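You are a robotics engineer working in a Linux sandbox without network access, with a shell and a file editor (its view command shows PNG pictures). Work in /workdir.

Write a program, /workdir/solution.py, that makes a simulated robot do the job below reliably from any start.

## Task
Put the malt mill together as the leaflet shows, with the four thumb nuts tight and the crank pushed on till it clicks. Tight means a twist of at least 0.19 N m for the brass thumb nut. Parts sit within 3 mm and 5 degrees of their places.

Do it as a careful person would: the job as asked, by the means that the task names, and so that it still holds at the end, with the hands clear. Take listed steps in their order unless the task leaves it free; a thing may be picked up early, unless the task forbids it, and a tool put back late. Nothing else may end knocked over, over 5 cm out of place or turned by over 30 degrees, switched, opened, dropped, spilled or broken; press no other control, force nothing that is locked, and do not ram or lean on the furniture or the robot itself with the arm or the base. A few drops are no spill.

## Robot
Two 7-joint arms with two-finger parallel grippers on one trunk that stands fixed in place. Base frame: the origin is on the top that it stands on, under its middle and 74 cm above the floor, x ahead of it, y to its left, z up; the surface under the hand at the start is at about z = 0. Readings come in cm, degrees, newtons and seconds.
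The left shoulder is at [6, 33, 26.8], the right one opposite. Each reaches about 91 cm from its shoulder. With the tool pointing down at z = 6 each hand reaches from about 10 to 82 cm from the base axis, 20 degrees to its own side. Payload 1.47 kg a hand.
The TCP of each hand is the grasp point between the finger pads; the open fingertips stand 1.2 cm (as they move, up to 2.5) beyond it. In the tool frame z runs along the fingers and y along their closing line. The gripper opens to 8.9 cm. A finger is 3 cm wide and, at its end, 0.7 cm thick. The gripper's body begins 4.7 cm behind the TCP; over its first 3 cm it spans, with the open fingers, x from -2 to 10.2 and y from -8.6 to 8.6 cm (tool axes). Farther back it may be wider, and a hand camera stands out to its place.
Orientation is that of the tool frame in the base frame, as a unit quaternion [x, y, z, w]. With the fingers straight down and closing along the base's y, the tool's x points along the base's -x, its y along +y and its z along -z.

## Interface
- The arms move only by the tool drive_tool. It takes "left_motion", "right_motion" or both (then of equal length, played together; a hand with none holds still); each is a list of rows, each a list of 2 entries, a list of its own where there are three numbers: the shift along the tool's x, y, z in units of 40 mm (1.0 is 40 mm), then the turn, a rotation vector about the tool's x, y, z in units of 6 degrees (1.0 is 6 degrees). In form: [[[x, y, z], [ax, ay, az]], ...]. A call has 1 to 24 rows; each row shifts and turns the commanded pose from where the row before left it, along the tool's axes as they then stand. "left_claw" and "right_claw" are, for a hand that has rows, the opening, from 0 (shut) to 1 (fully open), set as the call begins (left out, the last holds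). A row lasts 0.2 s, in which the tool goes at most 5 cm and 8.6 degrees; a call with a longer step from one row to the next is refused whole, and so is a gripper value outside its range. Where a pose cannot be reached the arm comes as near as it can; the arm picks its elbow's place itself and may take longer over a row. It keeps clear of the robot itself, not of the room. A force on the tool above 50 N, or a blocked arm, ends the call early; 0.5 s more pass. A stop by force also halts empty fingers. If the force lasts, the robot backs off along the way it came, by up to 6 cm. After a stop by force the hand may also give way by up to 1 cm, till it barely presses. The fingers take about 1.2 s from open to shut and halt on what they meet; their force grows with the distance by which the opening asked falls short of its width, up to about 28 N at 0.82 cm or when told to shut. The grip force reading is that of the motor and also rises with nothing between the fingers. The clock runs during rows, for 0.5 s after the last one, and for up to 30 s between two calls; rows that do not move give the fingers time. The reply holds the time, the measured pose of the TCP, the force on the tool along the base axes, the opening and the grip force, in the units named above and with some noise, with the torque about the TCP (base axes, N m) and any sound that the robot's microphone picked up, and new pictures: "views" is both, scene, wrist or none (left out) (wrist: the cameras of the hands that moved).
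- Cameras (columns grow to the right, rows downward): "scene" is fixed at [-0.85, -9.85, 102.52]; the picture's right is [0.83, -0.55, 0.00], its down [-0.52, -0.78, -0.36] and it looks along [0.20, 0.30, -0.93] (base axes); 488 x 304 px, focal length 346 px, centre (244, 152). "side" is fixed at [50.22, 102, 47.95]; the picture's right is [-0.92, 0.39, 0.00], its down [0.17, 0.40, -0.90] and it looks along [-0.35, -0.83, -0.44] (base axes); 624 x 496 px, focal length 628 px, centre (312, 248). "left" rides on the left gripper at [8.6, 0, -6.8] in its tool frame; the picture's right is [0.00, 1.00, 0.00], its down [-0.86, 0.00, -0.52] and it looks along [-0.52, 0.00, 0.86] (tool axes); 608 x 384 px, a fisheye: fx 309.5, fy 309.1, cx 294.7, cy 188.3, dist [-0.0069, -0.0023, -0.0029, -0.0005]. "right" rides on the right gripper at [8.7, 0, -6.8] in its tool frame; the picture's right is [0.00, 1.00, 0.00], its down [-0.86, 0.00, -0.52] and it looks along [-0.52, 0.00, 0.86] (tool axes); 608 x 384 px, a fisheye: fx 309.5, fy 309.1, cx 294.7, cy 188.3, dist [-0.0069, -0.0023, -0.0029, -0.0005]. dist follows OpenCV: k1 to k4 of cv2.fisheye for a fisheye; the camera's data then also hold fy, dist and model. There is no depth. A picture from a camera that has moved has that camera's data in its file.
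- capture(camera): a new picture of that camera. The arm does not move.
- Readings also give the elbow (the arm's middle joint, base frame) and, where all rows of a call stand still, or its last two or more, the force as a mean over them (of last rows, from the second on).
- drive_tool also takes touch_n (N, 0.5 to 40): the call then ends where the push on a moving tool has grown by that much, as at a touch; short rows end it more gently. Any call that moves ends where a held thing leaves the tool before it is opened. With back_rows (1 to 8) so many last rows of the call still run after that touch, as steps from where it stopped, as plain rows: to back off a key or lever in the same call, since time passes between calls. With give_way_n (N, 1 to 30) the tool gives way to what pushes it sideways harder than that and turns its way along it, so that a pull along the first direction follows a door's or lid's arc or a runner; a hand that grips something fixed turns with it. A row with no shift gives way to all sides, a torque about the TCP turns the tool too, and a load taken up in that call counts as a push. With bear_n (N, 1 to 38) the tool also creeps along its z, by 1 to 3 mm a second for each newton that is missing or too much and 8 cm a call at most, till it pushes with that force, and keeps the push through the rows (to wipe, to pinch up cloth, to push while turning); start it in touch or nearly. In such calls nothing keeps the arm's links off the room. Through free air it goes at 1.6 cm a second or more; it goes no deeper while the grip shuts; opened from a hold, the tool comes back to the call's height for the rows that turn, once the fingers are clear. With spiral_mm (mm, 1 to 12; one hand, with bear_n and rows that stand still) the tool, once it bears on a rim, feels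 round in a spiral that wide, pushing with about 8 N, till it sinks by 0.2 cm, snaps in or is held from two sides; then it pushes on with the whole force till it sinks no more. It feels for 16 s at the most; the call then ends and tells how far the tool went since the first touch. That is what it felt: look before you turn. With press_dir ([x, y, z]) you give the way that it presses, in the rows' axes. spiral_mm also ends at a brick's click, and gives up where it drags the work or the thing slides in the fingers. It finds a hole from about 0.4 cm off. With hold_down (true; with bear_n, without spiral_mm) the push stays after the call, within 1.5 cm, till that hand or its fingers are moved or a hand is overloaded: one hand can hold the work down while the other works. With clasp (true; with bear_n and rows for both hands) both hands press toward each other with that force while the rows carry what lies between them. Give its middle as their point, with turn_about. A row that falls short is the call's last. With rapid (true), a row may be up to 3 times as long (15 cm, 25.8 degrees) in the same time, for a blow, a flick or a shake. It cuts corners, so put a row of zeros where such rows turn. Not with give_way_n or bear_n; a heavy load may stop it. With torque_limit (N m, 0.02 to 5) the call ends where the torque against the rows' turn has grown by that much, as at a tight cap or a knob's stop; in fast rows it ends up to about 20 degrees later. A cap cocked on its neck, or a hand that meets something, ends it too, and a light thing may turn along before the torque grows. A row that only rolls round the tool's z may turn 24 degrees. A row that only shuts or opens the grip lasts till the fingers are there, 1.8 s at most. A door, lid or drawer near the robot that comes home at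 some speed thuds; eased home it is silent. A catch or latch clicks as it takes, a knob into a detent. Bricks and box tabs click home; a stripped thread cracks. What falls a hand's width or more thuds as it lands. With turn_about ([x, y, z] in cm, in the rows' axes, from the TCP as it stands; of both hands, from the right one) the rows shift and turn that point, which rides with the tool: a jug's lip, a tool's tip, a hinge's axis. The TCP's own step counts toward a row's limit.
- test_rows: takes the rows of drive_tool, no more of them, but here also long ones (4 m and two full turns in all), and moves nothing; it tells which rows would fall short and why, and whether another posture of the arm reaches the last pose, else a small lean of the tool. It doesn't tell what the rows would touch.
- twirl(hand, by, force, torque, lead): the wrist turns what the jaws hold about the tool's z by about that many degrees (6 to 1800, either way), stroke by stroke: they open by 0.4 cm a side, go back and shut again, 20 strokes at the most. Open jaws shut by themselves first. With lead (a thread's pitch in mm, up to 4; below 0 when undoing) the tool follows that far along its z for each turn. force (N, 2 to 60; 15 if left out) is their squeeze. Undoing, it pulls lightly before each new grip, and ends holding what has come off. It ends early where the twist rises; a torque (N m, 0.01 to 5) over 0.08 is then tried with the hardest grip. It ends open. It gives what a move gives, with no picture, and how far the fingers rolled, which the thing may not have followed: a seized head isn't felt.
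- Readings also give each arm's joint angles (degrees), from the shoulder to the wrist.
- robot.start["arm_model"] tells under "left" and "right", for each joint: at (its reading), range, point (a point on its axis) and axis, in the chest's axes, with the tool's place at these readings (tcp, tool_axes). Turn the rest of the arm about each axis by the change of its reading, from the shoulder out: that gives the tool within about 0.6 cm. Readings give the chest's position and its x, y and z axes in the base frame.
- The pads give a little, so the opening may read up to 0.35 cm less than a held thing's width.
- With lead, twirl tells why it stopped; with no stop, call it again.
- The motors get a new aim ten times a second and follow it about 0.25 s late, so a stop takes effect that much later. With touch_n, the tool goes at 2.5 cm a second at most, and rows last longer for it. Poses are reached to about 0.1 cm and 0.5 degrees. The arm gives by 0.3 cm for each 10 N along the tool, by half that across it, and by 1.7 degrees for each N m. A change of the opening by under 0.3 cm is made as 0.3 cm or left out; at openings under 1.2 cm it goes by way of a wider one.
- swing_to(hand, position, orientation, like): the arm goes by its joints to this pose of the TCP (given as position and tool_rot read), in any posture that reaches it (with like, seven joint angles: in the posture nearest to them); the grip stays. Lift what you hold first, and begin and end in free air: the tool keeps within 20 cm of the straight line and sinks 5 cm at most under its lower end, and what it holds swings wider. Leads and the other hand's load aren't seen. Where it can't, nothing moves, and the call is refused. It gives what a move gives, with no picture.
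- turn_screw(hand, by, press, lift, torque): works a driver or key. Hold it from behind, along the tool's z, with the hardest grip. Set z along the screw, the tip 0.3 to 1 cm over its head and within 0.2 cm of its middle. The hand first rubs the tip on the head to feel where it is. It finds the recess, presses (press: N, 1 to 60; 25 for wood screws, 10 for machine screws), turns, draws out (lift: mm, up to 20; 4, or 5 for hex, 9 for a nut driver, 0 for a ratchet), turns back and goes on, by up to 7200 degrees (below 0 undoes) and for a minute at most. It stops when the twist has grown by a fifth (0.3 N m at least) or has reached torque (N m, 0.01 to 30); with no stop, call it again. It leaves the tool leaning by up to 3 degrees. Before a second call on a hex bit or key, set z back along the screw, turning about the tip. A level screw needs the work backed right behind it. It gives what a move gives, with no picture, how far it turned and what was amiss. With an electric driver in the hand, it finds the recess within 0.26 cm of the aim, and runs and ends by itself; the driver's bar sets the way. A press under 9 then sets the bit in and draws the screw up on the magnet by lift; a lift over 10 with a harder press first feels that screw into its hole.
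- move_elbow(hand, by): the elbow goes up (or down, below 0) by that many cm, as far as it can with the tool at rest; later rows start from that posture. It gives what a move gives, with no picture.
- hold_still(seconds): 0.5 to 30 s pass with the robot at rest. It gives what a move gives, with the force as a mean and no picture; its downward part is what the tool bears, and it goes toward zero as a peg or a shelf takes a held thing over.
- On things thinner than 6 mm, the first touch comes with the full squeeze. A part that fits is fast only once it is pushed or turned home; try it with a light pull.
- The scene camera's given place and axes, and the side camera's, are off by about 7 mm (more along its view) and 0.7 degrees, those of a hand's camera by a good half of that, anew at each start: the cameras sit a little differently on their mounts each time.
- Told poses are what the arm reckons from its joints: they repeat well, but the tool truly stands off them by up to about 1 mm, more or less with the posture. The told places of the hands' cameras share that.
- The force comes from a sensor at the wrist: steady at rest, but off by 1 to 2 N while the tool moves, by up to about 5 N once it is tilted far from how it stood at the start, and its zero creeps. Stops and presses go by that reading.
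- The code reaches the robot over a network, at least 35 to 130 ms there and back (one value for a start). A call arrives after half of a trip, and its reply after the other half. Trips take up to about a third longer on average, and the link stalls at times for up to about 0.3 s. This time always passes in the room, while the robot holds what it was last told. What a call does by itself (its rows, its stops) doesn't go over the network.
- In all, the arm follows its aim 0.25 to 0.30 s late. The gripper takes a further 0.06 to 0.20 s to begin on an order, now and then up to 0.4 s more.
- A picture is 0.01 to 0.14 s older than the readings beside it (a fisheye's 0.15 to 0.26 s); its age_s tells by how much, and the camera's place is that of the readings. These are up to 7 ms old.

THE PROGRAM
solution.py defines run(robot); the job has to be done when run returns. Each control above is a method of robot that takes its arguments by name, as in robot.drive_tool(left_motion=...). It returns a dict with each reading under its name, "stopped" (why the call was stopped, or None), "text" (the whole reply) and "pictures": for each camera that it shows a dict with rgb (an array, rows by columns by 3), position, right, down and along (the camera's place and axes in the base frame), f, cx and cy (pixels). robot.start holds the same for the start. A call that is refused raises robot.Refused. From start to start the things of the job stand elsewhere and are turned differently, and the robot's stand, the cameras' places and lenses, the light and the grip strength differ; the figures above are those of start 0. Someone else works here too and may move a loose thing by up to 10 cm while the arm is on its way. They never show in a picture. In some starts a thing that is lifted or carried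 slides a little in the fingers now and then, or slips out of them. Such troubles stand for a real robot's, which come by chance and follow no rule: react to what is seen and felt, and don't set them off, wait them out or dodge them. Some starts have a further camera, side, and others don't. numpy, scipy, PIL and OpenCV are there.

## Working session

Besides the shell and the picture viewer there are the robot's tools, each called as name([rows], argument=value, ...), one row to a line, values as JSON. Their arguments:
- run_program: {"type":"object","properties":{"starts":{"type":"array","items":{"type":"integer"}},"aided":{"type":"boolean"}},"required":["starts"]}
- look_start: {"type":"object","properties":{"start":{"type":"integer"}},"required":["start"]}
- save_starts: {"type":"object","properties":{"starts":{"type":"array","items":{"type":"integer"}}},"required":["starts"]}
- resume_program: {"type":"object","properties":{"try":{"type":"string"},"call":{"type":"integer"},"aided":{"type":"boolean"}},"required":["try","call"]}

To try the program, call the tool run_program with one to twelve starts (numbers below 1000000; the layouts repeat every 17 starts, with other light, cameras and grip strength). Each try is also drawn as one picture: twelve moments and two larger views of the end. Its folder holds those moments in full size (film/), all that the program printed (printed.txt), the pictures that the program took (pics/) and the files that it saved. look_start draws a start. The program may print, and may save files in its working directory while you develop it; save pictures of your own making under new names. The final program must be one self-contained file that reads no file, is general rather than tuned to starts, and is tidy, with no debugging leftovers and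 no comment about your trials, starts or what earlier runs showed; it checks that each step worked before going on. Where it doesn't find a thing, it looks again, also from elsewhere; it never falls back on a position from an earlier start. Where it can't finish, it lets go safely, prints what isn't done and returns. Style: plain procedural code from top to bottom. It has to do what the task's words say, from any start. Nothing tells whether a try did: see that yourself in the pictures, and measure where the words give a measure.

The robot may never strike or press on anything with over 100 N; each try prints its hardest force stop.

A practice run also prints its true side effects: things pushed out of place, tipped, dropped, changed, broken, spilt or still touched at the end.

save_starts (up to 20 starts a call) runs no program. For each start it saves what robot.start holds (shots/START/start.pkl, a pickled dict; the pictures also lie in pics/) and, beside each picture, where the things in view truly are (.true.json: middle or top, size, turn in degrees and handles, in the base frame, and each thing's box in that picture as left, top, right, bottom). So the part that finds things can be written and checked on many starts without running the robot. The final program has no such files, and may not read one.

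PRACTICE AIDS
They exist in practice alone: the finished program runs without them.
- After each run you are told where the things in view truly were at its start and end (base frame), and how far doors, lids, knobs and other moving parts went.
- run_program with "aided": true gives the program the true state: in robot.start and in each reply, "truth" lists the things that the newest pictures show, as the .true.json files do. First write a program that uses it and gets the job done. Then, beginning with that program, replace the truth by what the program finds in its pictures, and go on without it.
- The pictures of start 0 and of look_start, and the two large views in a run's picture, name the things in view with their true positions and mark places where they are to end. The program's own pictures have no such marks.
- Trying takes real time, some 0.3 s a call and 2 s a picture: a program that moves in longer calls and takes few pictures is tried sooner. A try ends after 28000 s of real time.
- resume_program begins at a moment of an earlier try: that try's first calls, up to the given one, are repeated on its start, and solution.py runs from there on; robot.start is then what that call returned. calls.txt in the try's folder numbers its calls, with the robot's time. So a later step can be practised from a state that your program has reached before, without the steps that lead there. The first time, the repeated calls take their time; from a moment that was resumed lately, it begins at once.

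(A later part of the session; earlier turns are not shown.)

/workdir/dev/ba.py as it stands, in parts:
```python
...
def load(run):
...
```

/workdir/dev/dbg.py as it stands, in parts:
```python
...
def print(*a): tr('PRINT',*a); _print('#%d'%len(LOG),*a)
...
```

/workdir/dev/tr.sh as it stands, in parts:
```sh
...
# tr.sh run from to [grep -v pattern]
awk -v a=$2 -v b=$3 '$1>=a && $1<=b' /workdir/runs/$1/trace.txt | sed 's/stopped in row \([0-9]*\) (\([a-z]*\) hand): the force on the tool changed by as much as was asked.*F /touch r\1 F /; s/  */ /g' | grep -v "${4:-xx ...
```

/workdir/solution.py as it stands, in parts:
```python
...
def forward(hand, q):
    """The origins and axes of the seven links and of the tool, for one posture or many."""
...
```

```bash
cd /workdir && cat src/c_arm.py src/d_motion.py
```

```text
# ---------------------------------------------------------------- the arms

SHOULDER = {'left': np.array([6, 33, 26.8]), 'right': np.array([6, -33, 26.8])}
JOINT_SIGN = {'left': np.array([-1.0, 1, -1, 1, -1, 1, -1]), 'right': np.ones(7)}
JOINT_OFFSET = np.array([[0, 0, 0], [0, 0, 0], [0, 0, 0], [5.25, 0, 29.3], [-7.75, 0, 34.25], [0, 0, 0], [-7.6, 0, 0]])
JOINT_LOW = np.array([-175.0, -116, -175, -3, -175, -95, -175])
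JOINT_HIGH = np.array([175.0, 118, 175, 181, 175, 178, 175])
TOOL_LENGTH = 24.68
FULL_GAP, FINGERTIP_THICKNESS = 8.88, 0.7
PARK = {'left': np.array([-135.0, -10, 60, 105, 8, 85, 0]), 'right': np.array([15.0, -15, 0, 115, 0, 80, 0])}

# Balls that cover the right arm (the left one is its mirror image): link, x, y, z, radius.
ARM_BALLS = np.array(
    [[0, 0, 0, z, 4.9] for z in (-24, -20.5, -17, -13.5, -10, -6)]
    + [[0, 0, -0.5, 0, 5.4], [1, 0, 3.5, 0, 5.2], [1, 0, 7.5, 0, 5.5], [1, 0, 7.5, 5.5, 5.2], [1, 0, 7.5, 11, 5.4],
       [1, 0, 3.5, 11, 5], [1, 0, 0, 11, 5], [1, 0, 0, 16, 4.8], [2, 0.5, 0, 21, 4.8], [2, 3, 0, 26, 4.8],
       [2, 5.25, 0.5, 29.3, 5], [3, 0, -4, 0, 4.8], [3, 0, -7, 0, 5], [3, -4, -7, 4.5, 4.6], [3, -7.75, -7, 9, 5],
       [3, -7.75, -3, 9, 4.6], [3, -7.75, 0, 9, 4.8], [3, -7.75, 0, 14, 4.6], [3, -7.75, 0, 19, 4.4],
       [4, 0, -3, -12, 3.8], [4, 0, -6.5, -7, 3.5], [4, 0, -6, 0, 4.4], [5, 0, -2, 0, 4], [5, 0, 2.5, 0, 4.4],
       [5, -4, 1, 0, 4.2], [5, -7.6, 0, -1, 4.6], [5, -7.6, 0, 3.5, 4.2]])
TRUNK = slice(0, 14)
WRIST = slice(25, None)


def forward(hand, q):
    """The origins and axes of the seven links and of the tool, for one posture or many."""
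    q = np.asarray(q, float) * JOINT_SIGN[hand]
    R = np.broadcast_to(np.eye(3), q.shape[:-1] + (3, 3))
    p = np.broadcast_to(SHOULDER[hand], q.shape[:-1] + (3,))
    origins, axes = [], []
    for joint in range(7):
        p = p + R @ JOINT_OFFSET[joint]
        R = R @ rot(2 - joint % 2, q[..., joint])
        origins.append(p)
        axes.append(R)
    return np.stack(origins + [p + R[..., 2] * TOOL_LENGTH], -2), np.stack(axes + [R @ rot(2, 180)], -3)


def tool_at(hand, q):
    origins, axes = forward(hand, q)
    return pose(origins[7], axes[7])


def joint_room(q):
    return np.minimum(q - JOINT_LOW, JOINT_HIGH - q).min(-1)


def is_usable(Q):
    """Whether postures keep off the joint limits, with the wrist not flipped and the elbow not hanging out sideways."""
    return (joint_room(Q) > 6) & (abs(Q[..., 4]) < 100) & (Q[..., 5] > -20) & ((Q[..., 1] > -35) | (abs(Q[..., 0]) < 75))


def inverse(hand, T):
    """The usable postures that reach a tool pose, in closed form for a sweep of wrist rolls."""
    q7 = np.arange(-165.0, 166, 2)
    R6 = T[:3, :3] @ rot(2, 180 - q7)
    wrist = T[:3, 3] - R6 @ (JOINT_OFFSET[6] + (0, 0, TOOL_LENGTH)) - SHOULDER[hand]
    upper, fore = JOINT_OFFSET[3], JOINT_OFFSET[4]
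    cosine = (norm(wrist) ** 2 - upper @ upper - fore @ fore) / (2 * norm(upper) * norm(fore))
    q4 = np.degrees(np.arctan2(upper[0], upper[2]) - np.arctan2(fore[0], fore[2]) + np.arccos(cosine.clip(-1, 1)))
    in_4, in_6 = rot(1, -q4) @ upper + fore, np.einsum('nji,nj->ni', R6, wrist)
    sine = -in_6[:, 1] / in_4[:, 0]
    real = (abs(cosine) < 0.97) & (abs(sine) < 1)
    q7, R6, q4, in_4, in_6, sine = [np.concatenate([v[real]] * 2) for v in (q7, R6, q4, in_4, in_6, sine)]
    q5 = np.arcsin(sine)
    q5[real.sum():] = np.pi - q5[real.sum():]
    q6 = np.degrees(np.arctan2(in_4[:, 0] * np.cos(q5), in_4[:, 2]) - np.arctan2(in_6[:, 0], in_6[:, 2]))
    q5 = np.degrees(q5)
    R3 = R6 @ rot(1, -q6) @ rot(2, -q5) @ rot(1, -q4)
    shoulder = np.degrees([np.arctan2(R3[:, 1, 2], R3[:, 0, 2]), np.arccos(R3[:, 2, 2].clip(-1, 1)),
                           np.arctan2(R3[:, 2, 1], -R3[:, 2, 0])])
    Q = np.stack([*shoulder, q4, q5, q6, q7], -1)
    Q = wrap(np.concatenate([Q, Q * (1, -1, 1, 1, 1, 1, 1) + (180, 0, 180, 0, 0, 0, 0)]) * JOINT_SIGN[hand])
    return Q[is_usable(Q)]


def follow(hand, q, goal):
    """The postures that the arm passes through on a straight move, or None if it cannot make it."""
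    start = tool_at(hand, q)
    length, angle = apart(start, goal)
    count = int(max(length, angle / 4)) + 1
    path = [np.array(q, float)]
    for share in np.arange(1, count + 1) / count:
        aim, q = between(start, goal, share), path[-1]
        for _ in range(2):
            origins, axes = forward(hand, q)
            spin = axes[np.arange(7), :, 2 - np.arange(7) % 2] * JOINT_SIGN[hand][:, None]
            J = np.c_[np.cross(spin, origins[7] - origins[:7]) / 100, spin].T
            error = np.r_[(aim[:3, 3] - origins[7]) / 100, Rotation.from_matrix(aim[:3, :3] @ axes[7].T).as_rotvec()]
            q = q + np.degrees(J.T @ np.linalg.solve(J @ J.T + 1e-5 * np.eye(6), error))
        if joint_room(q) < min(3, joint_room(path[0])) or abs(q - path[-1]).max() > 12:
            return None
        path.append(q)
    return np.array(path) if apart(tool_at(hand, path[-1]), goal)[0] < 0.2 else None


def fingertip(gap):
    """How far the fingertips stand beyond the TCP."""
    return np.sqrt(5.5 ** 2 - (gap / 2 - 0.9) ** 2) - 3.0


def gripper_balls(gap):
    """Balls (x, y, z, radius) that cover the gripper, in the tool frame."""
    g, tip = gap / 2, fingertip(gap)
    finger = ([[x, g + 0.35, tip - 0.35, 0.35] for x in (-1.2, -0.4, 0.4, 1.2)]
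              + [[x, g + 0.62, tip - back, 0.62] for x in (-0.9, 0, 0.9) for back in (1.6, 2.6, 3.6)]
              + [[x, g + 0.9, tip - 4.7, 1.0] for x in (-0.6, 0.6)]
              + [[0, g + 2.5, tip - 5.9, 0.9], [0, g + 3.9, tip - 7.1, 0.9]])
    flank = [[-1.1, 4.2, -5.8, 1.2], [1.9, 4.2, -5.8, 1.2], [0.3, 2.8, -7.3, 2.8], [0.3, 2.8, -10, 3], [0, 1.8, -13, 3.7],
             [-4.3, 1.2, -10.2, 2.3], [0, 3.9, -16.5, 1.3]]
    side = np.array(finger + flank)
    return np.concatenate([side, side * (1, -1, 1, 1),
                           [[0.3, 0, -7.3, 2.8], [0, 0, -17, 4.0], [8.9, 0, -8.4, 2.1], [5.5, 0, -11.2, 1.2]]])


def robot_balls(hand, Q, carried):
    """The centres (posture, ball, xyz) and the radii of the balls of an arm and its tool."""
    origins, axes = forward(hand, np.atleast_2d(Q))
    link = np.r_[ARM_BALLS[:, 0].astype(int), np.full(len(carried), 7)]
    balls = np.concatenate([ARM_BALLS[:, 1:] * (1, JOINT_SIGN[hand][0], 1, 1), carried])
    return origins[:, link] + np.einsum('nbij,bj->nbi', axes[:, link], balls[:, :3]), balls[:, 3]


def ball_gap(a, radii_a, b, radii_b):
    """The least gap between two sets of balls, for each posture."""
    square = (a * a).sum(-1)[..., None] + (b * b).sum(-1)[..., None, :] - 2 * a @ np.swapaxes(b, -1, -2)
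    return (np.sqrt(np.maximum(square, 0)) - radii_a[:, None] - radii_b).min((-1, -2))


# ---------------------------------------------------------------- readings and free space

def call(job, control, **arguments):
    """Use one of the robot's controls and keep its readings."""
    reply = getattr(job['robot'], control)(**arguments)
    if 'left_position' in reply:
        job['now'] = reply
    return reply


def tool(job, hand):
    now = job['now']
    return pose(now[hand + '_position'], Rotation.from_quat(now[hand + '_tool_rot']).as_matrix())


def joints(job, hand):
    return np.array(job['now'][hand + '_joint angles'])


def gap_of(job, hand):
    return job['now'][hand + '_finger_gap']


def pose_of(part):
    return part['on']['pose'] @ part['seat'] if part.get('on') else part['pose']


def solids_of(part):
    return moved(pose_of(part), SHAPES[part['kind']]['solids'])


def obstacles(job, but=()):
    """The solids of the room and of all parts that lie in a known place."""
    return np.concatenate([job['room']] + [solids_of(part) for part in job['parts']
                                           if not part.get('hand') and not part.get('lost') and not any(part is other for other in but)])


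def things(job):
    """The solids of all that stands on the mat."""
    return obstacles(dict(job, room=POSTS))


def lying_parts(job, but):
    return [part for part in job['parts'] if part is not but and not (part.get('hand') or part.get('on') or part.get('lost'))]


def held_by(job, hand):
    return next((part for part in job['parts'] if part.get('hand') == hand), None)


def load_balls(kind, in_hand):
    balls = SHAPES[kind]['balls']
    return np.c_[carry(in_hand, balls[:, :3]), balls[:, 3]]


def tool_balls(job, hand):
    """The balls of a gripper as it stands and of what it holds."""
    balls, part = gripper_balls(gap_of(job, hand)), held_by(job, hand)
    return np.concatenate([balls, load_balls(part['kind'], part['in hand'])]) if part else balls


def room_around(solids, centres, radii):
    """The least distance of balls from the solids and the table, for each posture."""
    distance = np.minimum(distance_to(solids, centres).min(-1), centres[..., 2] + 0.3)
    return (distance - radii).min(-1)


def arm_room(job, hand, Q, balls, other_q=None):
    """How far an arm's links keep from the room, and the arm with its tool from the robot's own guard zone."""
    other = OTHER[hand]
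    centres, radii = robot_balls(hand, Q, balls)
    others, other_radii = robot_balls(other, joints(job, other) if other_q is None else other_q, tool_balls(job, other))
    links = slice(6, len(ARM_BALLS))
    return np.min([room_around(obstacles(job), centres[:, links], radii[links]),
                   ball_gap(centres[:, 6:], radii[6:], others, other_radii) - 1.3,
                   ball_gap(centres[:, WRIST], radii[WRIST], centres[:, TRUNK], radii[TRUNK]) - 1.3], 0)


def awkwardness(hand, Q):
    """A cost that prefers a high elbow, a straight wrist and joints far from their limits."""
    origins, _ = forward(hand, Q)
    return (0.5 * (56 - origins[:, 3, 2]) + 0.03 * abs(Q[:, 4]) + 0.05 * np.maximum(abs(Q[:, 2]) - 80, 0)
            + 0.4 * np.maximum(25 - joint_room(Q), 0) + 0.3 * np.maximum(50 - Q[:, 3], 0) + 0.2 * np.maximum(15 - abs(Q[:, 5]), 0))


def best_posture(job, hand, poses, balls, other_q=None, need=1.0):
    """The posture at the first pose from which the arm passes best through the others, and its cost."""
    Q = inverse(hand, poses[0])
    if not len(Q):
        return None, np.inf
    room = arm_room(job, hand, Q, balls, other_q)
    cost = awkwardness(hand, Q) + 0.015 * abs(Q - joints(job, hand)).sum(1) + 2 * np.maximum(4 - room, 0)
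    cost[room < need] = np.inf
    for _ in range(6):
        k = np.argmin(cost)
        if np.isinf(cost[k]):
            break
        path = Q[k][None]
        for goal in poses[1:]:
            leg = follow(hand, path[-1], goal)
            if leg is None:
                break
            path = np.concatenate([path, leg[1:]])
        else:
            least = arm_room(job, hand, path, balls, other_q).min()
            if least >= need:
                return Q[k], cost[k] + awkwardness(hand, path[-1:])[0] + 2 * max(4 - least, 0)
        cost[abs(Q - Q[k]).max(1) < 25] = np.inf
    return None, np.inf


# ---------------------------------------------------------------- moving

def find_path(job, hand, goal, margin):
    """Postures between which the arm can swing to the goal and keep this margin from everything, or None."""
    start, balls, solids = joints(job, hand), tool_balls(job, hand), obstacles(job)
    ends = np.array([start, goal])

    def rooms(Q):
        centres, radii = robot_balls(hand, Q, balls)
        return np.array([room_around(solids, centres[:, len(ARM_BALLS):], radii[len(ARM_BALLS):]), arm_room(job, hand, Q, balls)])

    at_ends = rooms(ends)
    at_ends = at_ends - 0.25 * abs(at_ends) - 0.05

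    def free(a, b):
        Q = np.linspace(a, b, int(abs(b - a).max() / 2) + 2)
        need = (at_ends[:, None] + 0.05 * norm(Q[:, None] - ends)).min(-1).clip(None, [[max(margin, 1.5)], [margin]])
        return all((rooms(Q[some]) >= need[:, some]).all() for some in (slice(1, None, 6), slice(None)))

    if free(start, goal):
        return [goal]
    for rise in (6, 12, 20):
        lifted = [follow(hand, q, shift(z=rise) @ tool_at(hand, q)) for q in ends]
        a, b = [q if path is None else path[-1] for q, path in zip(ends, lifted)]
        for path in ([start, a, goal], [start, b, goal], [start, a, b, goal]):
            if all(free(*leg) for leg in zip(path, path[1:])):
                return path[1:]
    trees, random = [[[start]], [[goal]]], np.random.default_rng(int(job['now']['t']))
    top = forward(hand, ends)[0][:, 7, 2].max()
    for attempt in range(int(1200 / margin)):
        aim = start + (goal - start) * random.random(7) + random.normal(0, 15 + attempt * margin / 15, 7)
        T = tool_at(hand, aim)
        if not is_usable(aim) or T[2, 2] > -0.3 or T[2, 3] > top + 5 + attempt * margin / 20:
            continue
        grown = []
        for tree in trees:
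            branch = min(tree, key=lambda path: norm(path[-1] - aim))
            for q in (aim, branch[-1] + 25 * unit(aim - branch[-1])):
                if is_usable(q) and free(branch[-1], q):
                    tree.append(branch + [q])
                    grown += [tree[-1]] if q is aim else []
                    break
        if len(grown) == 2:
            rest, path = grown[0] + grown[1][-2::-1], []
            while len(rest) > 1:
                rest = rest[next(k for k in range(len(rest) - 1, 0, -1) if k == 1 or free(rest[0], rest[k])):]
                path.append(rest[0])
            return path
    return None


def swing(job, hand, start, goal):
    """Go straight through joint space. Where the robot will not do that in one swing, go in halves, and glide the shortest."""
    track = forward(hand, np.linspace(start, goal, 12))[0][:, 7]
    bulge, sag = norm(track - np.linspace(track[0], track[-1], 12)).max(), track[[0, -1], 2].min() - track[:, 2].min()
    T = tool_at(hand, goal)
    if bulge < 12 and sag < 1.5:
        try:
            return not call(job, 'swing_to', hand=hand, position=T[:3, 3].tolist(), like=goal.tolist(),
                            orientation=Rotation.from_matrix(T[:3, :3]).as_quat().tolist())['stopped']
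        except job['robot'].Refused:
            if abs(goal - start).max() < 20:
                return follow(hand, joints(job, hand), T) is not None and glide(job, hand, T)
    return swing(job, hand, start, (start + goal) / 2) and swing(job, hand, (start + goal) / 2, goal)


def travel(job, hand, goal):
    path = find_path(job, hand, goal, 3.0) or find_path(job, hand, goal, 1.8) or find_path(job, hand, goal, 0.8)
    if not path:
        raise Stuck(f'no free way for the {hand} arm')
    for q in path:
        if not swing(job, hand, joints(job, hand), q):
            raise Stuck(f'the {hand} arm was stopped on its way')


def motion(hand, rows):
    """Rows of (shift in cm, turn in degrees) along the tool's axes, as the robot takes them."""
    return {hand + '_motion': [[(v[:3] / 4).tolist(), (v[3:] / 6).tolist()] for v in rows]}


def drive(job, hand, rows, **options):
    return call(job, 'drive_tool', **motion(hand, rows), **options)


def rows_to(job, hand, goal, step):
    start = tool(job, hand)
    length, angle = apart(start, goal)
    count = int(max(length / step, angle / 6)) + 1
    poses = [between(start, goal, k / count) for k in range(count + 1)]
    return [untwist(inv(a) @ b) for a, b in zip(poses, poses[1:])]


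def can_reach(job, hand, goal):
    return 'fall short' not in call(job, 'test_rows', **motion(hand, rows_to(job, hand, goal, 2.0)[:24]))['text']


def glide(job, hand, goal, step=2.0, **options):
    """Move the tool along a straight line; tells whether it got there without being stopped."""
    rows = rows_to(job, hand, goal, step)
    for k in range(0, len(rows), 24):
        reply = drive(job, hand, rows[k:k + 24], **options)
        if reply['stopped'] or 'out of reach' in reply['text']:
            return False
    return True


def set_gap(job, hand, gap):
    drive(job, hand, [np.zeros(6)], **{hand + '_claw': float(np.clip(gap / FULL_GAP, 0, 1))})
    return gap_of(job, hand)


def park(job, hand):
    """Swing an arm out of the way; the other one goes first if it bars the way."""
    if abs(joints(job, hand) - PARK[hand]).max() > 12:
        if not find_path(job, hand, PARK[hand], 0.8):
            travel(job, OTHER[hand], PARK[OTHER[hand]])
        travel(job, hand, PARK[hand])


def tool_room(solids, poses, balls):
    """The least distance of a tool from the solids and the table at these poses."""
    return room_around(solids, np.array([carry(T, balls[:, :3]) for T in poses]), balls[:, 3]).min()


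def go_to_any(job, hand, choices):
    """Swing the tool to the handiest of several (pose, penalty) choices in free air."""
    balls, solids = tool_balls(job, hand), obstacles(job)
    reachable = [(*best_posture(job, hand, [T], balls), penalty) for T, penalty in choices if tool_room(solids, [T], balls) > 2]
    reachable = [choice for choice in reachable if choice[0] is not None]
    if not reachable:
        raise Stuck(f'out of reach of the {hand} arm')
    travel(job, hand, min(reachable, key=lambda choice: choice[1] + choice[2])[0])
```

```bash
cd /workdir && cat dev/dbg.py | head -80; python3 - <<'E'
import pickle
L=pickle.load(open('runs/035_start250/log.pkl','rb'))
print(type(L),len(L))
for e in L[146:154]:
    print(type(e), (e.keys() if isinstance(e,dict) else [type(x) for x in e]))
    break
E
```

```text
import pickle, time, sys, traceback, copy
np.set_printoptions(precision=2, suppress=True, linewidth=200)
LOG=[]; JOB={}; TRACE=[]
def tr(*a):
    n=JOB['job']['now'].get('t',0) if JOB else 0
    TRACE.append('%4d %5.0f '%(len(LOG),n)+' '.join(('%.2f'%x if isinstance(x,(float,np.floating)) else str(x)) for x in a))
    if len(TRACE)%20==0: open('trace.txt','w').write('\n'.join(TRACE)+'\n')
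def force_on(job,hand): return np.array(job['now'][hand+'_contact_force'])
def who(k=2): return sys._getframe(k).f_code.co_name
_call=call
def call(job, control, **a):
    t0=time.time(); JOB['job']=job
    if job['now']['t']>2000: raise RuntimeError('dev time cap')
    try: r=_call(job, control, **a)
    except job['robot'].Refused as e:
        tr('REFUSED',control,str(e)[:80],'from',np.round(joints(job,a.get('hand','left'))),'to',np.round(a.get('like',0)),np.round(a.get('position',0))); raise
    LOG.append(dict(control=control,args=a,reply=r,now=job['now'],real=time.time()-t0,job=copy.deepcopy({k:v for k,v in job.items() if k not in ('robot','now')})))
    h=a.get('hand') or ('left' if 'left_motion' in a else 'right')
    if r.get('stopped'): tr('  STOP',r['stopped'][:110],'F',r[h+'_contact_force'],'T',r[h+'_ft_torque'])
    for l in r['text'].split('\n'):
        if l.strip() and not l.startswith(('left_','right_','t:','chest','taken','left joints','right joints','stopped')) and control not in('capture','test_rows'): tr('  text:',l[:300])
    if control=='test_rows' and 'fall short' in r['text']: tr('  test:',r['text'][:200])
    return r
def wrapped(name,after):
    f=globals()[name]
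    def g(*a,**k):
        t0=time.process_time(); c=who(); r=f(*a,**k); after(c,time.process_time()-t0,r,*a,**k); return r
    globals()[name]=g
wrapped('match',lambda c,t,r,job,view,part,**k: c in('search','belief','<listcomp>','label_side') or (c=='review' and r[0]>0.4) or tr('  match',c,part['kind'],r[0],r[1],*(['off',untwist(inv(job['frame']['pose'])@part['pose'])] if c=='mount_part' else [part['pose'][:3,3],'%.1f'%yaw_of(part['pose'])])))
wrapped('search',lambda c,t,r,job,view,part,*a: tr('  search',part['kind'],r,untwist(part['in hand']@JOB['grip']) if part.get('hand') else part['pose'][:3,3]))
wrapped('belief',lambda c,t,r,job,views,part: c=='survey' and tr('  belief',part['kind'],r))
wrapped('label_side',lambda c,t,r,*a: tr('  label',r))
wrapped('find',lambda c,t,r,job,views,kind,*a: tr('  find',c,kind,*[('LOST' if p.get('lost') else p['pose'][:2,3]) for p in job['parts'] if p['kind']==kind and not p.get('on')]))
wrapped('choose_work_place',lambda c,t,r,job: tr('  work place',r[:2,3],'%.0f'%yaw_of(r),'%.1fs'%t))
def _plan(c,t,r,job,part,*a,**k):
    if c!='can_take': tr('  plan',c,part['kind'],part['pose'][:2,3],r and (r['hand'],round(r['cost']),'pitch %.0f'%np.degrees(np.arccos(-r['grip'][2,2].clip(-1,1))),r['way'][-1][:2,3].round(1)),'%.1fs'%t)
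wrapped('plan_move',_plan)
def _took(c,t,r,job,part,plan): JOB['grip']=plan['grip']; tr('  took',part['kind'],plan['hand'],gap_of(job,plan['hand']),job['now'][plan['hand']+'_grip_force'])
wrapped('take',_took)
def _ins(c,t,r,job,*a):
    p,seat=r; h=p['hand']; tr('  inserted',untwist(inv(seat)@inv(job['frame']['pose'])@held_pose(job,p)),'F',job['frame']['pose'][:3,:3].T@force_on(job,h),'T',job['now'][h+'_ft_torque'])
wrapped('insert',_ins)
wrapped('roll',lambda c,t,r,job,hand,angle,*a,**k: angle>0 and tr('  roll',angle,'F',r[hand+'_contact_force'],'T',r[hand+'_ft_torque'],'q7',joints(job,hand)[6],'z',tool(job,hand)[2,3],'gap',gap_of(job,hand)))
wrapped('find_path',lambda c,t,r,job,hand,goal,m: (t>1 or m<3) and tr('  path',hand,m,r and len(r),'%.1fs'%t))
wrapped('identify',lambda c,t,r,job,views,part,area: tr('  identify',len(views),part['kind'],r,part['pose'][:3,3],'%.0f'%yaw_of(part['pose']),'%.1fs'%t))
wrapped('glide',lambda c,t,r,job,hand,goal,**k: c=='press_bar' and k and tr('  pressed z',tool(job,hand)[2,3]-goal[2,3]-0.4))
wrapped('load_on_hub',lambda c,t,r,job,crank: tr('  load',r[0],carry(inv(job['frame']['pose']),r[1][:3,3]),gap_of(job,crank['hand'])))
wrapped('hold_mill',lambda c,t,r,job,hand: tr('  hold',hand,force_on(job,hand),carry(inv(job['frame']['pose']),tool(job,hand)[:3,3]),'%.1fs'%t))
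wrapped('twist_on',lambda c,t,r,job,hand: tr('  twisted',r))
_persist=persist
def persist(job,step,*a):
    JOB['job']=job; tr('STEP',step.__name__,a[0] if a else ''); JOB.setdefault('steps',[]).append(len(LOG))
    r=_persist(job,step,*a)
    if step is survey: tr('  mount',*[untwist(inv(MOUNT)@job['mount'][h]) for h in HANDS],'mat end',job.get('mat end'))
    return r
_print=print
def print(*a): tr('PRINT',*a); _print('#%d'%len(LOG),*a)
_run=run
def run(robot):
    try: _run(robot)
    except Exception: _print(traceback.format_exc()[-1500:]); tr(traceback.format_exc())
    finally:
        open('trace.txt','w').write('\n'.join(TRACE)+'\n'); pickle.dump(LOG,open('log.pkl','wb'))
<class 'list'> 534
<class 'dict'> dict_keys(['control', 'args', 'reply', 'now', 'real', 'job'])
```

```bash
cd /workdir && for s in 258 260; do echo == $s; grep -n -B4 -A3 "Mishap" runs/035_start$s/trace.txt | sed 's/  */ /g' | cut -c1-170; done
```

```text
== 258
18- 25 55 work place [27. 15.] -60 220.2s
19- 25 55 plan plan_relocation bar [40.16 16.04] ('right', 9, 'pitch 0', array([ 41.5, -10. ])) 0.7s
20- 28 92 match take bar 0.67 211 [40.17 16.12 0.07] 117.6
21- 31 95 match take bar 0.08 159 [40.16 16.11 0.04] 117.6
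22: 31 95 PRINT Mishap: the bar is not where it was
23- 34 99 path right 0.80 1 0.0s
24- 38 106 identify 1 bar 0.73 [41.11 11.11 0.09] 123 3.3s
25- 42 117 identify 2 bar 0.76 [41.1 11.05 0.04] -57 6.3s
--
67- 146 307 match take idler 0.58 150 [28.64 -6.43 2.19] -87.6
68- 149 311 match take idler 0.55 147 [28.65 -6.43 2.19] -87.6
69- 151 314 took idler right 2.92 28.20
70- 152 315 STOP stopped in row 4 (right hand): the held thing left the tool; the commanded pose is now the measured one F [0.1, 0.1, 0.1] T [-0.02, 0.01, 0.0]
71: 152 315 PRINT Mishap: the idler has slipped out of the fingers
72- 155 319 path right 0.80 1 0.0s
73- 158 326 identify 1 idler 0.67 [28.57 -6.48 1.61] -88 1.2s
74- 162 334 identify 2 idler 0.55 [28.6 -6.48 2. ] 92 2.7s
--
139- 267 519 match take nut 0.64 61 [37.2 -5.4 0.02] -149.6
140- 270 522 match take nut 0.69 60 [37.2 -5.4 0.02] -149.5
141- 272 525 took nut right 2.52 28.50
142- 273 527 STOP stopped in row 4 (right hand): the held thing left the tool; the commanded pose is now the measured one F [0.6, 0.1, 0.3] T [-0.01, 0.08, 0.01]
143: 273 527 PRINT Mishap: the nut has slipped out of the fingers
144- 278 534 identify 1 nut 0.83 [36.45 -4.15 0.09] 0 1.1s
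145- 282 542 identify 2 nut 0.71 [36.35 -4.09 -0.02] 1 0.8s
146- 282 542 plan plan_from nut [43.6 22.75] ('right', 23, 'pitch 0', array([19.3, 17.4])) 0.6s
--
151- 289 554 match take nut 0.76 61 [12.63 4.66 0.01] -118.8
152- 291 557 took nut right 2.60 28.20
153- 293 560 STOP stopped (right hand): the held thing left the tool; the commanded pose is now the measured one F [1.1, 1.2, 3.6] T [-0.11, 0.08, 0.02]
154- 293 560 text: heard: thud
155: 293 560 PRINT Mishap: the right arm was stopped on its way
156- 296 566 identify 1 nut on its rim 0.53 [23.8 7.39 3.31] 87 1.2s
157- 296 566 path right 0.80 1 0.0s
158- 303 581 identify 2 tipped nut 0.76 [23.54 8.69 0.7 ] -89 1.8s
--
189- 351 656 match take nut 0.76 61 [37.05 37.13 0.06] -149.7
190- 354 660 match take nut 0.78 60 [37.03 37.11 0.09] -150.4
191- 356 663 took nut left 2.60 27.90
192- 358 665 STOP stopped (left hand): the held thing left the tool; the commanded pose is now the measured one F [0.7, 0.3, 0.1] T [-0.05, 0.08, 0.01]
193: 358 665 PRINT Mishap: the left arm was stopped on its way
194- 363 673 identify 1 nut 0.85 [36.93 37.09 0.21] -0 1.1s
195- 367 681 identify 2 nut 0.84 [36.93 37.07 0.09] 1 0.8s
196- 367 681 plan plan_from nut [36.93 37.07] ('left', 6, 'pitch 0', array([27.9, 9.2])) 0.4s
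--
212- 392 738 match take tipped nut 0.78 59 [23.35 8.75 0.71] -85.2
213- 395 742 match take tipped nut 0.70 57 [23.35 8.76 0.65] -83.1
214- 397 745 took tipped nut left 2.81 27.70
215- 398 746 STOP stopped in row 2 (left hand): the held thing left the tool; the commanded pose is now the measured one F [1.2, -0.3, -0.7] T [0.08, 0.14, 0.09]
216: 398 746 PRINT Mishap: the tipped nut has slipped out of the fingers
217- 405 756 identify 1 nut 0.88 [24.26 4.68 0.12] 0 1.1s
218- 411 767 identify 2 overturned nut 0.71 [24.2 4.57 1.71] 2 0.8s
219- 411 767 plan plan_turning overturned nut [24.2 4.57] ('right', 45, 'pitch 60', array([ 29.5, -19. ])) 0.4s
220- 411 767 path left 0.80 2 0.0s
221- 415 776 path right 1.80 2 0.2s
222- 418 783 match take overturned nut 0.66 78 [24.2 4.63 1.66] 150.5
223- 420 787 STOP stopped in row 10 (right hand): the force on the tool changed by as much as was asked; the commanded pose now F [0.1, -1.1, 0.7] T [0.12, 0.03, 0.05]
224: 420 787 PRINT Mishap: the fingers cannot get round the overturned nut
225- 422 789 path right 0.80 2 0.1s
226- 422 789 path right 1.80 2 0.3s
227- 428 802 plan plan_turning overturned nut [24.2 4.63] ('left', 52, 'pitch 60', array([ 37., -10.])) 0.4s
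== 260
46- 98 204 match take block 0.76 190 [33.36 39.93 -0.01] 91.0
47- 100 207 took block left 1.61 27.80
48- 102 210 STOP stopped (left hand): the held thing left the tool; the commanded pose is now the measured one F [4.4, -8.0, 2.8] T [0.69, 0.37, -0.22]
49- 102 210 text: heard: thud
50: 102 210 PRINT Mishap: the left arm was stopped on its way
51- 103 211 path left 0.80 1 0.0s
52- 106 219 identify 1 overturned block 0.91 [40.66 27.01 2.19] 8 3.2s
53- 111 231 identify 2 block 0.77 [40.7 27.06 -0. ] -81 7.4s
--
164- 302 544 match take nut 0.71 60 [29.4 34.94 0.01] 179.9
165- 305 547 match take nut 0.83 60 [29.41 34.94 0.02] -179.5
166- 307 550 took nut left 2.47 27.70
167- 309 553 STOP stopped (left hand): the held thing left the tool; the commanded pose is now the measured one F [1.1, -0.4, 2.2] T [0.04, 0.13, -0.01]
168: 309 553 PRINT Mishap: the left arm was stopped on its way
169- 312 559 identify 1 nut 0.86 [30.13 36.75 -0. ] -0 1.1s
170- 316 567 identify 2 overturned nut 0.68 [30.04 36.81 1.66] 0 0.8s
171- 316 567 plan plan_from nut [ 7.74 -0.35] None 0.0s
--
193- 373 646 took overturned nut left 2.57 27.50
194- 374 647 path left 1.80 3 0.7s
195- 376 655 STOP stopped (left hand): the held thing left the tool; the commanded pose is now the measured one F [1.6, -1.2, 0.5] T [0.09, 0.15, -0.1]
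196- 376 655 text: heard: thud
197: 376 655 PRINT Mishap: the left arm was stopped on its way
198- 379 661 identify 1 nut on its rim 0.65 [30.63 23.49 2.88] 31 1.3s
199- 383 669 identify 2 nut 0.29 [30.14 22.71 1.4 ] 0 1.2s
200- 385 675 identify 1 tipped nut 0.60 [19.61 48.36 0.63] -59 1.1s
--
228- 389 682 plan plan_relocation tipped nut [19.68 48.37] None 0.6s
229- 389 682 plan plan_relocation tipped nut [19.68 48.37] ('left', 58, 'pitch 40', array([ 35.5, -10. ])) 2.2s
230- 393 717 match take tipped nut 0.68 69 [19.76 48.31 0.59] -170.7
231- 396 721 match take tipped nut 0.56 69 [19.71 48.39 0.65] -170.0
232: 398 724 PRINT Mishap: the tipped nut is not between the fingers
233- 404 736 identify 1 nut on its rim 0.65 [20.04 47.89 1.15] -147 1.0s
234- 408 745 identify 2 nut on its rim 0.56 [20.06 47.94 1.34] -149 0.7s
235- 410 749 identify 1 nut on its rim 0.65 [ 4.91 37.59 2.04] 110 1.1s
```

```bash
cd /workdir && python3 - <<'E'
import pickle, numpy as np
L=pickle.load(open('runs/035_start250/log.pkl','rb'))
for i in range(146,154):
    e=L[i]; n=e['now']
    print(i+1,e['control'],n['t'],n['left_position'],n['left_joint angles'], e['args'].get('position'), np.round(e['args'].get('like',0)))
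print(L[150]['job']['mat end'])
L=pickle.load(open('runs/035_start251/log.pkl','rb'))
print(L[560]['job']['mat end'])
E
```

```text
147 drive_tool 289.9 [20.41, 54.54, 12.59] [-122.6, -20.1, 85.8, 141.6, -8.2, 75.2, 142.7] None 0
148 drive_tool 291.8 [18.75, 54.58, 10.87] [-123.9, -20.1, 86.5, 145.2, -9.0, 71.1, 142.7] None 0
149 drive_tool 293.2 [18.77, 54.58, 10.87] [-123.9, -20.1, 86.5, 145.2, -9.0, 71.0, 142.8] None 0
150 drive_tool 294.6 [23.71, 54.61, 15.88] [-123.1, -19.7, 87.6, 134.0, -7.7, 82.5, 142.5] None 0
151 swing_to 297.9 [23.69, 61.9, 17.8] [-92.1, 3.2, 45.0, 123.3, -17.2, 85.4, 57.0] [23.680090919549666, 61.90584085945793, 17.774386470700932] [-94.   3.  47. 123. -17.  86.  57.]
152 swing_to 300.1 [6.59, 70.78, 30.65] [-83.9, -31.2, -7.5, 136.9, 3.6, 60.2, 7.9] [-15.157070327339497, 67.76670611131262, 49.37180780250924] [-87.   0. -63.  87.  51. 117. -47.]
153 drive_tool 300.9 [6.79, 70.71, 30.22] [-84.0, -30.9, -7.0, 137.1, 3.3, 60.3, 8.5] None 0
154 swing_to 303.9 [11.95, 70.46, 25.02] [-80.0, -13.5, 9.1, 127.9, -17.4, 73.1, 114.9] [11.915633556780337, 70.50620464258158, 24.99742854390725] [-80. -14.   9. 128. -18.  73. 115.]
62.0
61.75
```

```bash
cd /workdir && cat dev/p7.py; cat dev/e3.py; ls runs/035_start251/pics | tail -50 | head -12
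```

```text
# offline: recovery planning for fallen parts.  p7.py seed kind...
import sys
args=sys.argv[1:]; sys.argv=sys.argv[:1]
exec(open('/workdir/dev/p6.py').read())
import copy
def seek(job):
    for p in lost_parts(job):
        T=p['true']; best=None
        for kind in [p['name']]+[k for k in FALLEN if FALLEN[k][0]==p['name']]:
            tilt=FALLEN[kind][1] if kind in FALLEN else np.eye(4)
            for Sy in (ALL_TURNS if p['name']=='nut' else HALF_TURNS):
                P=T@Sy@inv(tilt)
                if best is None or P[2,2]>best[0]: best=(P[2,2],kind,P)
        p.update(kind=best[1],lost=False); p['pose']=level(p,best[2]); CHAIN.append(best[1])
_lose=lose
def lose(p):
    p['true']=p['pose']@(FALLEN[p['kind']][1] if p['kind'] in FALLEN else np.eye(4)); _lose(p)
rng=np.random.default_rng(int(args[0])); N=int(args[1]); kinds=args[2:] or list(FALLEN)+['idler','drive']
os.chdir('/tmp'); _print_=_print; print=lambda *a: MIS.append(str(a[1]))
for kind in kinds:
  for n in range(N):
    S=int(rng.integers(17)); name=FALLEN[kind][0] if kind in FALLEN else kind
    last=pickle.load(open(f'/workdir/fake/{S}/last.pkl','rb'))
    R=Fake(S); R.q={h:PARK[h].copy() for h in HANDS}; LOG.clear(); TRACE.clear(); MIS=[]; CHAIN=[]
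    job=last; job.update(robot=R,now=R.state()); JOB['job']=job
    order=['block','idler','drive','bar','nut','hopper','crank']
    for p in job['parts']:
        p['tried grips']=[]; p['tried places']=[]
        if p['name'] in order and order.index(p['name'])>order.index(name):
            p.update(on=None); T=[q for q in truth_of(S) if q['kind']==p['name']]; k=[id(q) for q in job['parts'] if q['name']==p['name']].index(id(p)); p['pose']=T[k]['pose']
            if spacing('frame',job['frame']['pose'][None],p['kind'],p['pose'])[0]<2: p['pose']=shift(200,0,0)
    part=[p for p in job['parts'] if p['name']==name][-1]; seat=part['seat']; part.update(on=None,kind=kind)
    while True:
        xy=job['frame']['pose'][:2,3]+rng.normal(0,16,2); part['pose']=shift(*xy,SHAPES[kind]['rest'])@turn(2,rng.uniform(0,360))
        if 8<xy[0]<48 and -20<xy[1]<50 and not overlaps(job,part) and min(spacing(kind,part['pose'][None],o['kind'],o['pose'])[0] for o in lying_parts(job,part))>0: break
    gapf=spacing(kind,part['pose'][None],'frame',job['frame']['pose'])[0]; P0=part['pose']
    pickle.dump({k:v for k,v in job.items() if k!='robot'},open(f'/workdir/fake/drop_{kind.replace(" ","_")}_{args[0]}_{n}.pkl','wb'))
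    st=[s for s in plan_of_work() if (s[1] is mount_crank and name=='crank') or (s[1] is mount_part and s[2]==name and norm(s[3][0][:2,3]-seat[:2,3])<0.1)][0]
    t=time.time(); ok=persist(job,*st[1:])
    _print_('%-18s'%kind,n,'L%2d'%S,P0[:2,3].round(),'%4.0f'%yaw_of(P0),'gap %4.1f'%gapf,'ok  ' if ok else 'FAIL','takes',sum('took' in l for l in TRACE),'fake',sum('FAKE' in l for l in TRACE),CHAIN,list(dict.fromkeys(MIS)),'%.0fs'%(time.time()-t),flush=True)

# dev only: let each part go once during its first carry, to practise the recovery
DROP_KINDS=['block','idler','drive','bar','nut','hopper','crank']; DROP_SHARE=1.0
_lift_and_carry=lift_and_carry
def lift_and_carry(job,part,posture):
    rng=JOB.setdefault('rng',np.random.default_rng(int(abs(job['robot'].start['left_position'][0]*1000)+job['now']['t']*10)))
    if who()!='insert' or part.get('dropped') or part['name'] not in DROP_KINDS: return _lift_and_carry(job,part,posture)
    part['dropped']=True; hand=part['hand']
    if rng.random()>DROP_SHARE: return _lift_and_carry(job,part,posture)
    bring(job, part, tool(job, hand) @ shift(z=-HOVER) @ part['in hand'])
    q0=joints(job,hand); path=find_path(job,hand,posture,3.0) or find_path(job,hand,posture,1.8) or [q0]
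    qs=np.concatenate([np.linspace(a,b,8)[1:] for a,b in zip([q0]+path,path)])
    ok=[k for k,q in enumerate(qs) if spacing(part['kind'],(tool_at(hand,q)@part['in hand'])[None],'frame',job['frame']['pose'])[0]>3]
    k=rng.choice(ok) if ok and rng.random()>0.25 else None
    d=np.zeros(3)
    if k is not None:
        for j in list(range(6,k,7))+[k]: swing(job,hand,joints(job,hand),qs[j])
        d=unit(tool_at(hand,qs[min(k+1,len(qs)-1)])[:3,3]-tool_at(hand,qs[k])[:3,3])*0.6
    T=tool(job,hand); tr('DROP',part['kind'],held_pose(job,part)[:3,3])
    drive(job,hand,[np.r_[d@T[:3,:3],0,0,0]]*3,**{hand+'_claw':min(1,(WIDTH[part['kind']]+(0.4 if part['name']!='hopper' else 2))/FULL_GAP)})
    drive(job,hand,[np.zeros(6)]*3)
    raise Stuck('forced drop')
def tighten(job,spot): pass
_persist2=persist
def persist(job,step,*a):
    r=_persist2(job,step,*a)
    if not r: print('FAILED STEP',step.__name__,a[:1])
    return r or step not in (survey,set_up_frame)
_mounted=mounted
def mounted(job,kind,spot):
    try: return _mounted(job,kind,spot)
    except StopIteration: raise Stuck('not mounted')
626_left.json
626_left.png
628_left.json
628_left.png
630_left.json
630_left.png
632_left.json
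632_left.png
635_left.json
635_left.png
637_left.json
637_left.png
```

```bash
cd /workdir && cat > /tmp/carry.py <<'E'
import pickle, numpy as np, glob, sys
src=open('/workdir/solution.py').read().split('import pickle, time')[0]; exec(src)
for d in sorted(glob.glob('runs/03[1245]_start*'))+sorted(glob.glob('runs/027_start*')):
    try: L=pickle.load(open(d+'/log.pkl','rb'))
    except Exception as e: continue
    out=[]; cur=None; slips=[]
    for i,e in enumerate(L[1:],1):
        held=[p for p in e['job']['parts'] if p.get('hand')]
        if held and e['control']=='swing_to' and e['args']['hand']==held[0]['hand']:
            h=held[0]['hand']; q0=np.array(L[i-1]['now'][h+'_joint angles']); q1=np.array(e['args']['like'])
            P=forward(h,np.linspace(q0,q1,12))[0][:,7]
            if cur is None: cur=dict(k=held[0]['kind'],t=0,P=[],i=i); out.append(cur)
            cur['t']+=e['now']['t']-L[i-1]['now']['t']; cur['P'].append(P); cur['me']=e['job']['mat end']
        elif not held: cur=None
        if 'left the tool' in (e['reply'].get('stopped') or ''):
            k=i
            while any(p.get('hand') for p in L[k]['job']['parts']): k-=1
            slips.append('%s %.1f'%(held[0]['kind'] if held else '?',e['now']['t']-L[k]['now']['t']))
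    s=''
    for c in out:
        P=np.concatenate(c['P'])
        if P[:,0].min()<3 or P[:,1].max()>c['me']-2 or P[:,2].max()>33 or c['t']>9: s+=' [%s #%d t%.0f x%.0f..%.0f y%.0f..%.0f z%.0f]'%(c['k'],c['i'],c['t'],P[:,0].min(),P[:,0].max(),P[:,1].min(),P[:,1].max(),P[:,2].max())
    print(d[5:],len(out),'mean %.1f'%np.mean([c['t'] for c in out]),s,'SLIPS',slips,flush=True)
E
timeout 550 python3 /tmp/carry.py
```

```text
032_start236 13 mean 4.3  [hopper #229 t9 x23..36 y-23..49 z40] [hopper #629 t5 x21..41 y-28..14 z35] SLIPS []
032_start237 12 mean 4.3  SLIPS []
032_start238 12 mean 4.0  [block #82 t8 x23..36 y10..45 z34] [hopper #602 t4 x35..45 y18..49 z35] SLIPS []
032_start239 12 mean 3.7  [hopper #605 t4 x37..46 y20..59 z35] SLIPS []
032_start240 14 mean 4.3  [block #120 t4 x21..29 y25..40 z42] [nut #429 t12 x16..52 y-44..27 z26] [hopper #647 t4 x21..37 y24..64 z35] SLIPS ['block 1.2']
032_start241 12 mean 3.9  [block #135 t5 x27..32 y10..38 z34] [hopper #640 t3 x30..40 y18..60 z35] SLIPS []
032_start242 18 mean 4.0  [hopper #776 t4 x35..44 y18..61 z35] SLIPS ['block 1.6', 'block 1.5', 'bar 1.4']
032_start243 13 mean 3.9  [block #101 t4 x32..41 y10..40 z42] [hopper #576 t5 x33..39 y19..51 z35] SLIPS []
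034_start246 14 mean 4.3  [block #132 t4 x30..35 y15..42 z34] [hopper #231 t10 x30..48 y-18..66 z44] [nut #379 t3 x-2..23 y-8..10 z14] SLIPS []
034_start250 12 mean 3.3  [hopper #542 t5 x34..41 y19..46 z35] SLIPS []
034_start251 10 mean 3.6  [block #83 t4 x26..37 y10..39 z42] SLIPS ['nut 2.4', '? 0.0', '? 0.0']
034_start252 13 mean 4.2  [nut #295 t8 x2..34 y-1..26 z22] [hopper #535 t4 x18..38 y21..53 z35] SLIPS []
035_start250 3 mean 5.0  [block on end #150 t6 x-15..25 y55..72 z49] SLIPS ['block 1.4', 'block on end 6.9']
035_start251 10 mean 3.9  [block #83 t4 x26..37 y10..39 z42] [nut #242 t6 x5..37 y10..19 z36] SLIPS ['bar 1.6', 'hopper 1.5']
035_start256 12 mean 4.5  [idler #105 t10 x24..40 y-7..19 z26] [hopper #522 t6 x36..43 y19..46 z35] SLIPS []
035_start257 12 mean 3.9  [nut #342 t10 x6..48 y9..26 z35] [hopper #568 t4 x21..37 y23..64 z35] SLIPS []
035_start258 16 mean 4.3  [block #130 t5 x27..33 y13..38 z34] [nut on its rim #469 t10 x17..43 y-25..-1 z16] [hopper #721 t4 x30..38 y22..60 z35] SLIPS ['idler 1.3', 'nut 1.7', 'nut 2.9', 'nut 2.2', 'tipped nut 1.2']
035_start259 14 mean 3.7  [overturned block #107 t6 x2..33 y-24..14 z27] [hopper #659 t4 x35..44 y18..61 z35] SLIPS []
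035_start260 17 mean 4.0  [block #101 t2 x32..41 y11..40 z42] [nut #259 t9 x4..35 y-0..20 z40] [hopper #736 t3 x34..40 y19..55 z35] SLIPS ['block 3.2', 'nut 2.8', 'overturned nut 8.8']
035_start264 12 mean 4.0  [block #84 t5 x26..34 y10..37 z34] [bar #175 t6 x33..38 y10..43 z34] [nut #270 t3 x13..34 y-16..23 z34] [hopper #487 t3 x20..38 y18..57 z35] SLIPS []
```

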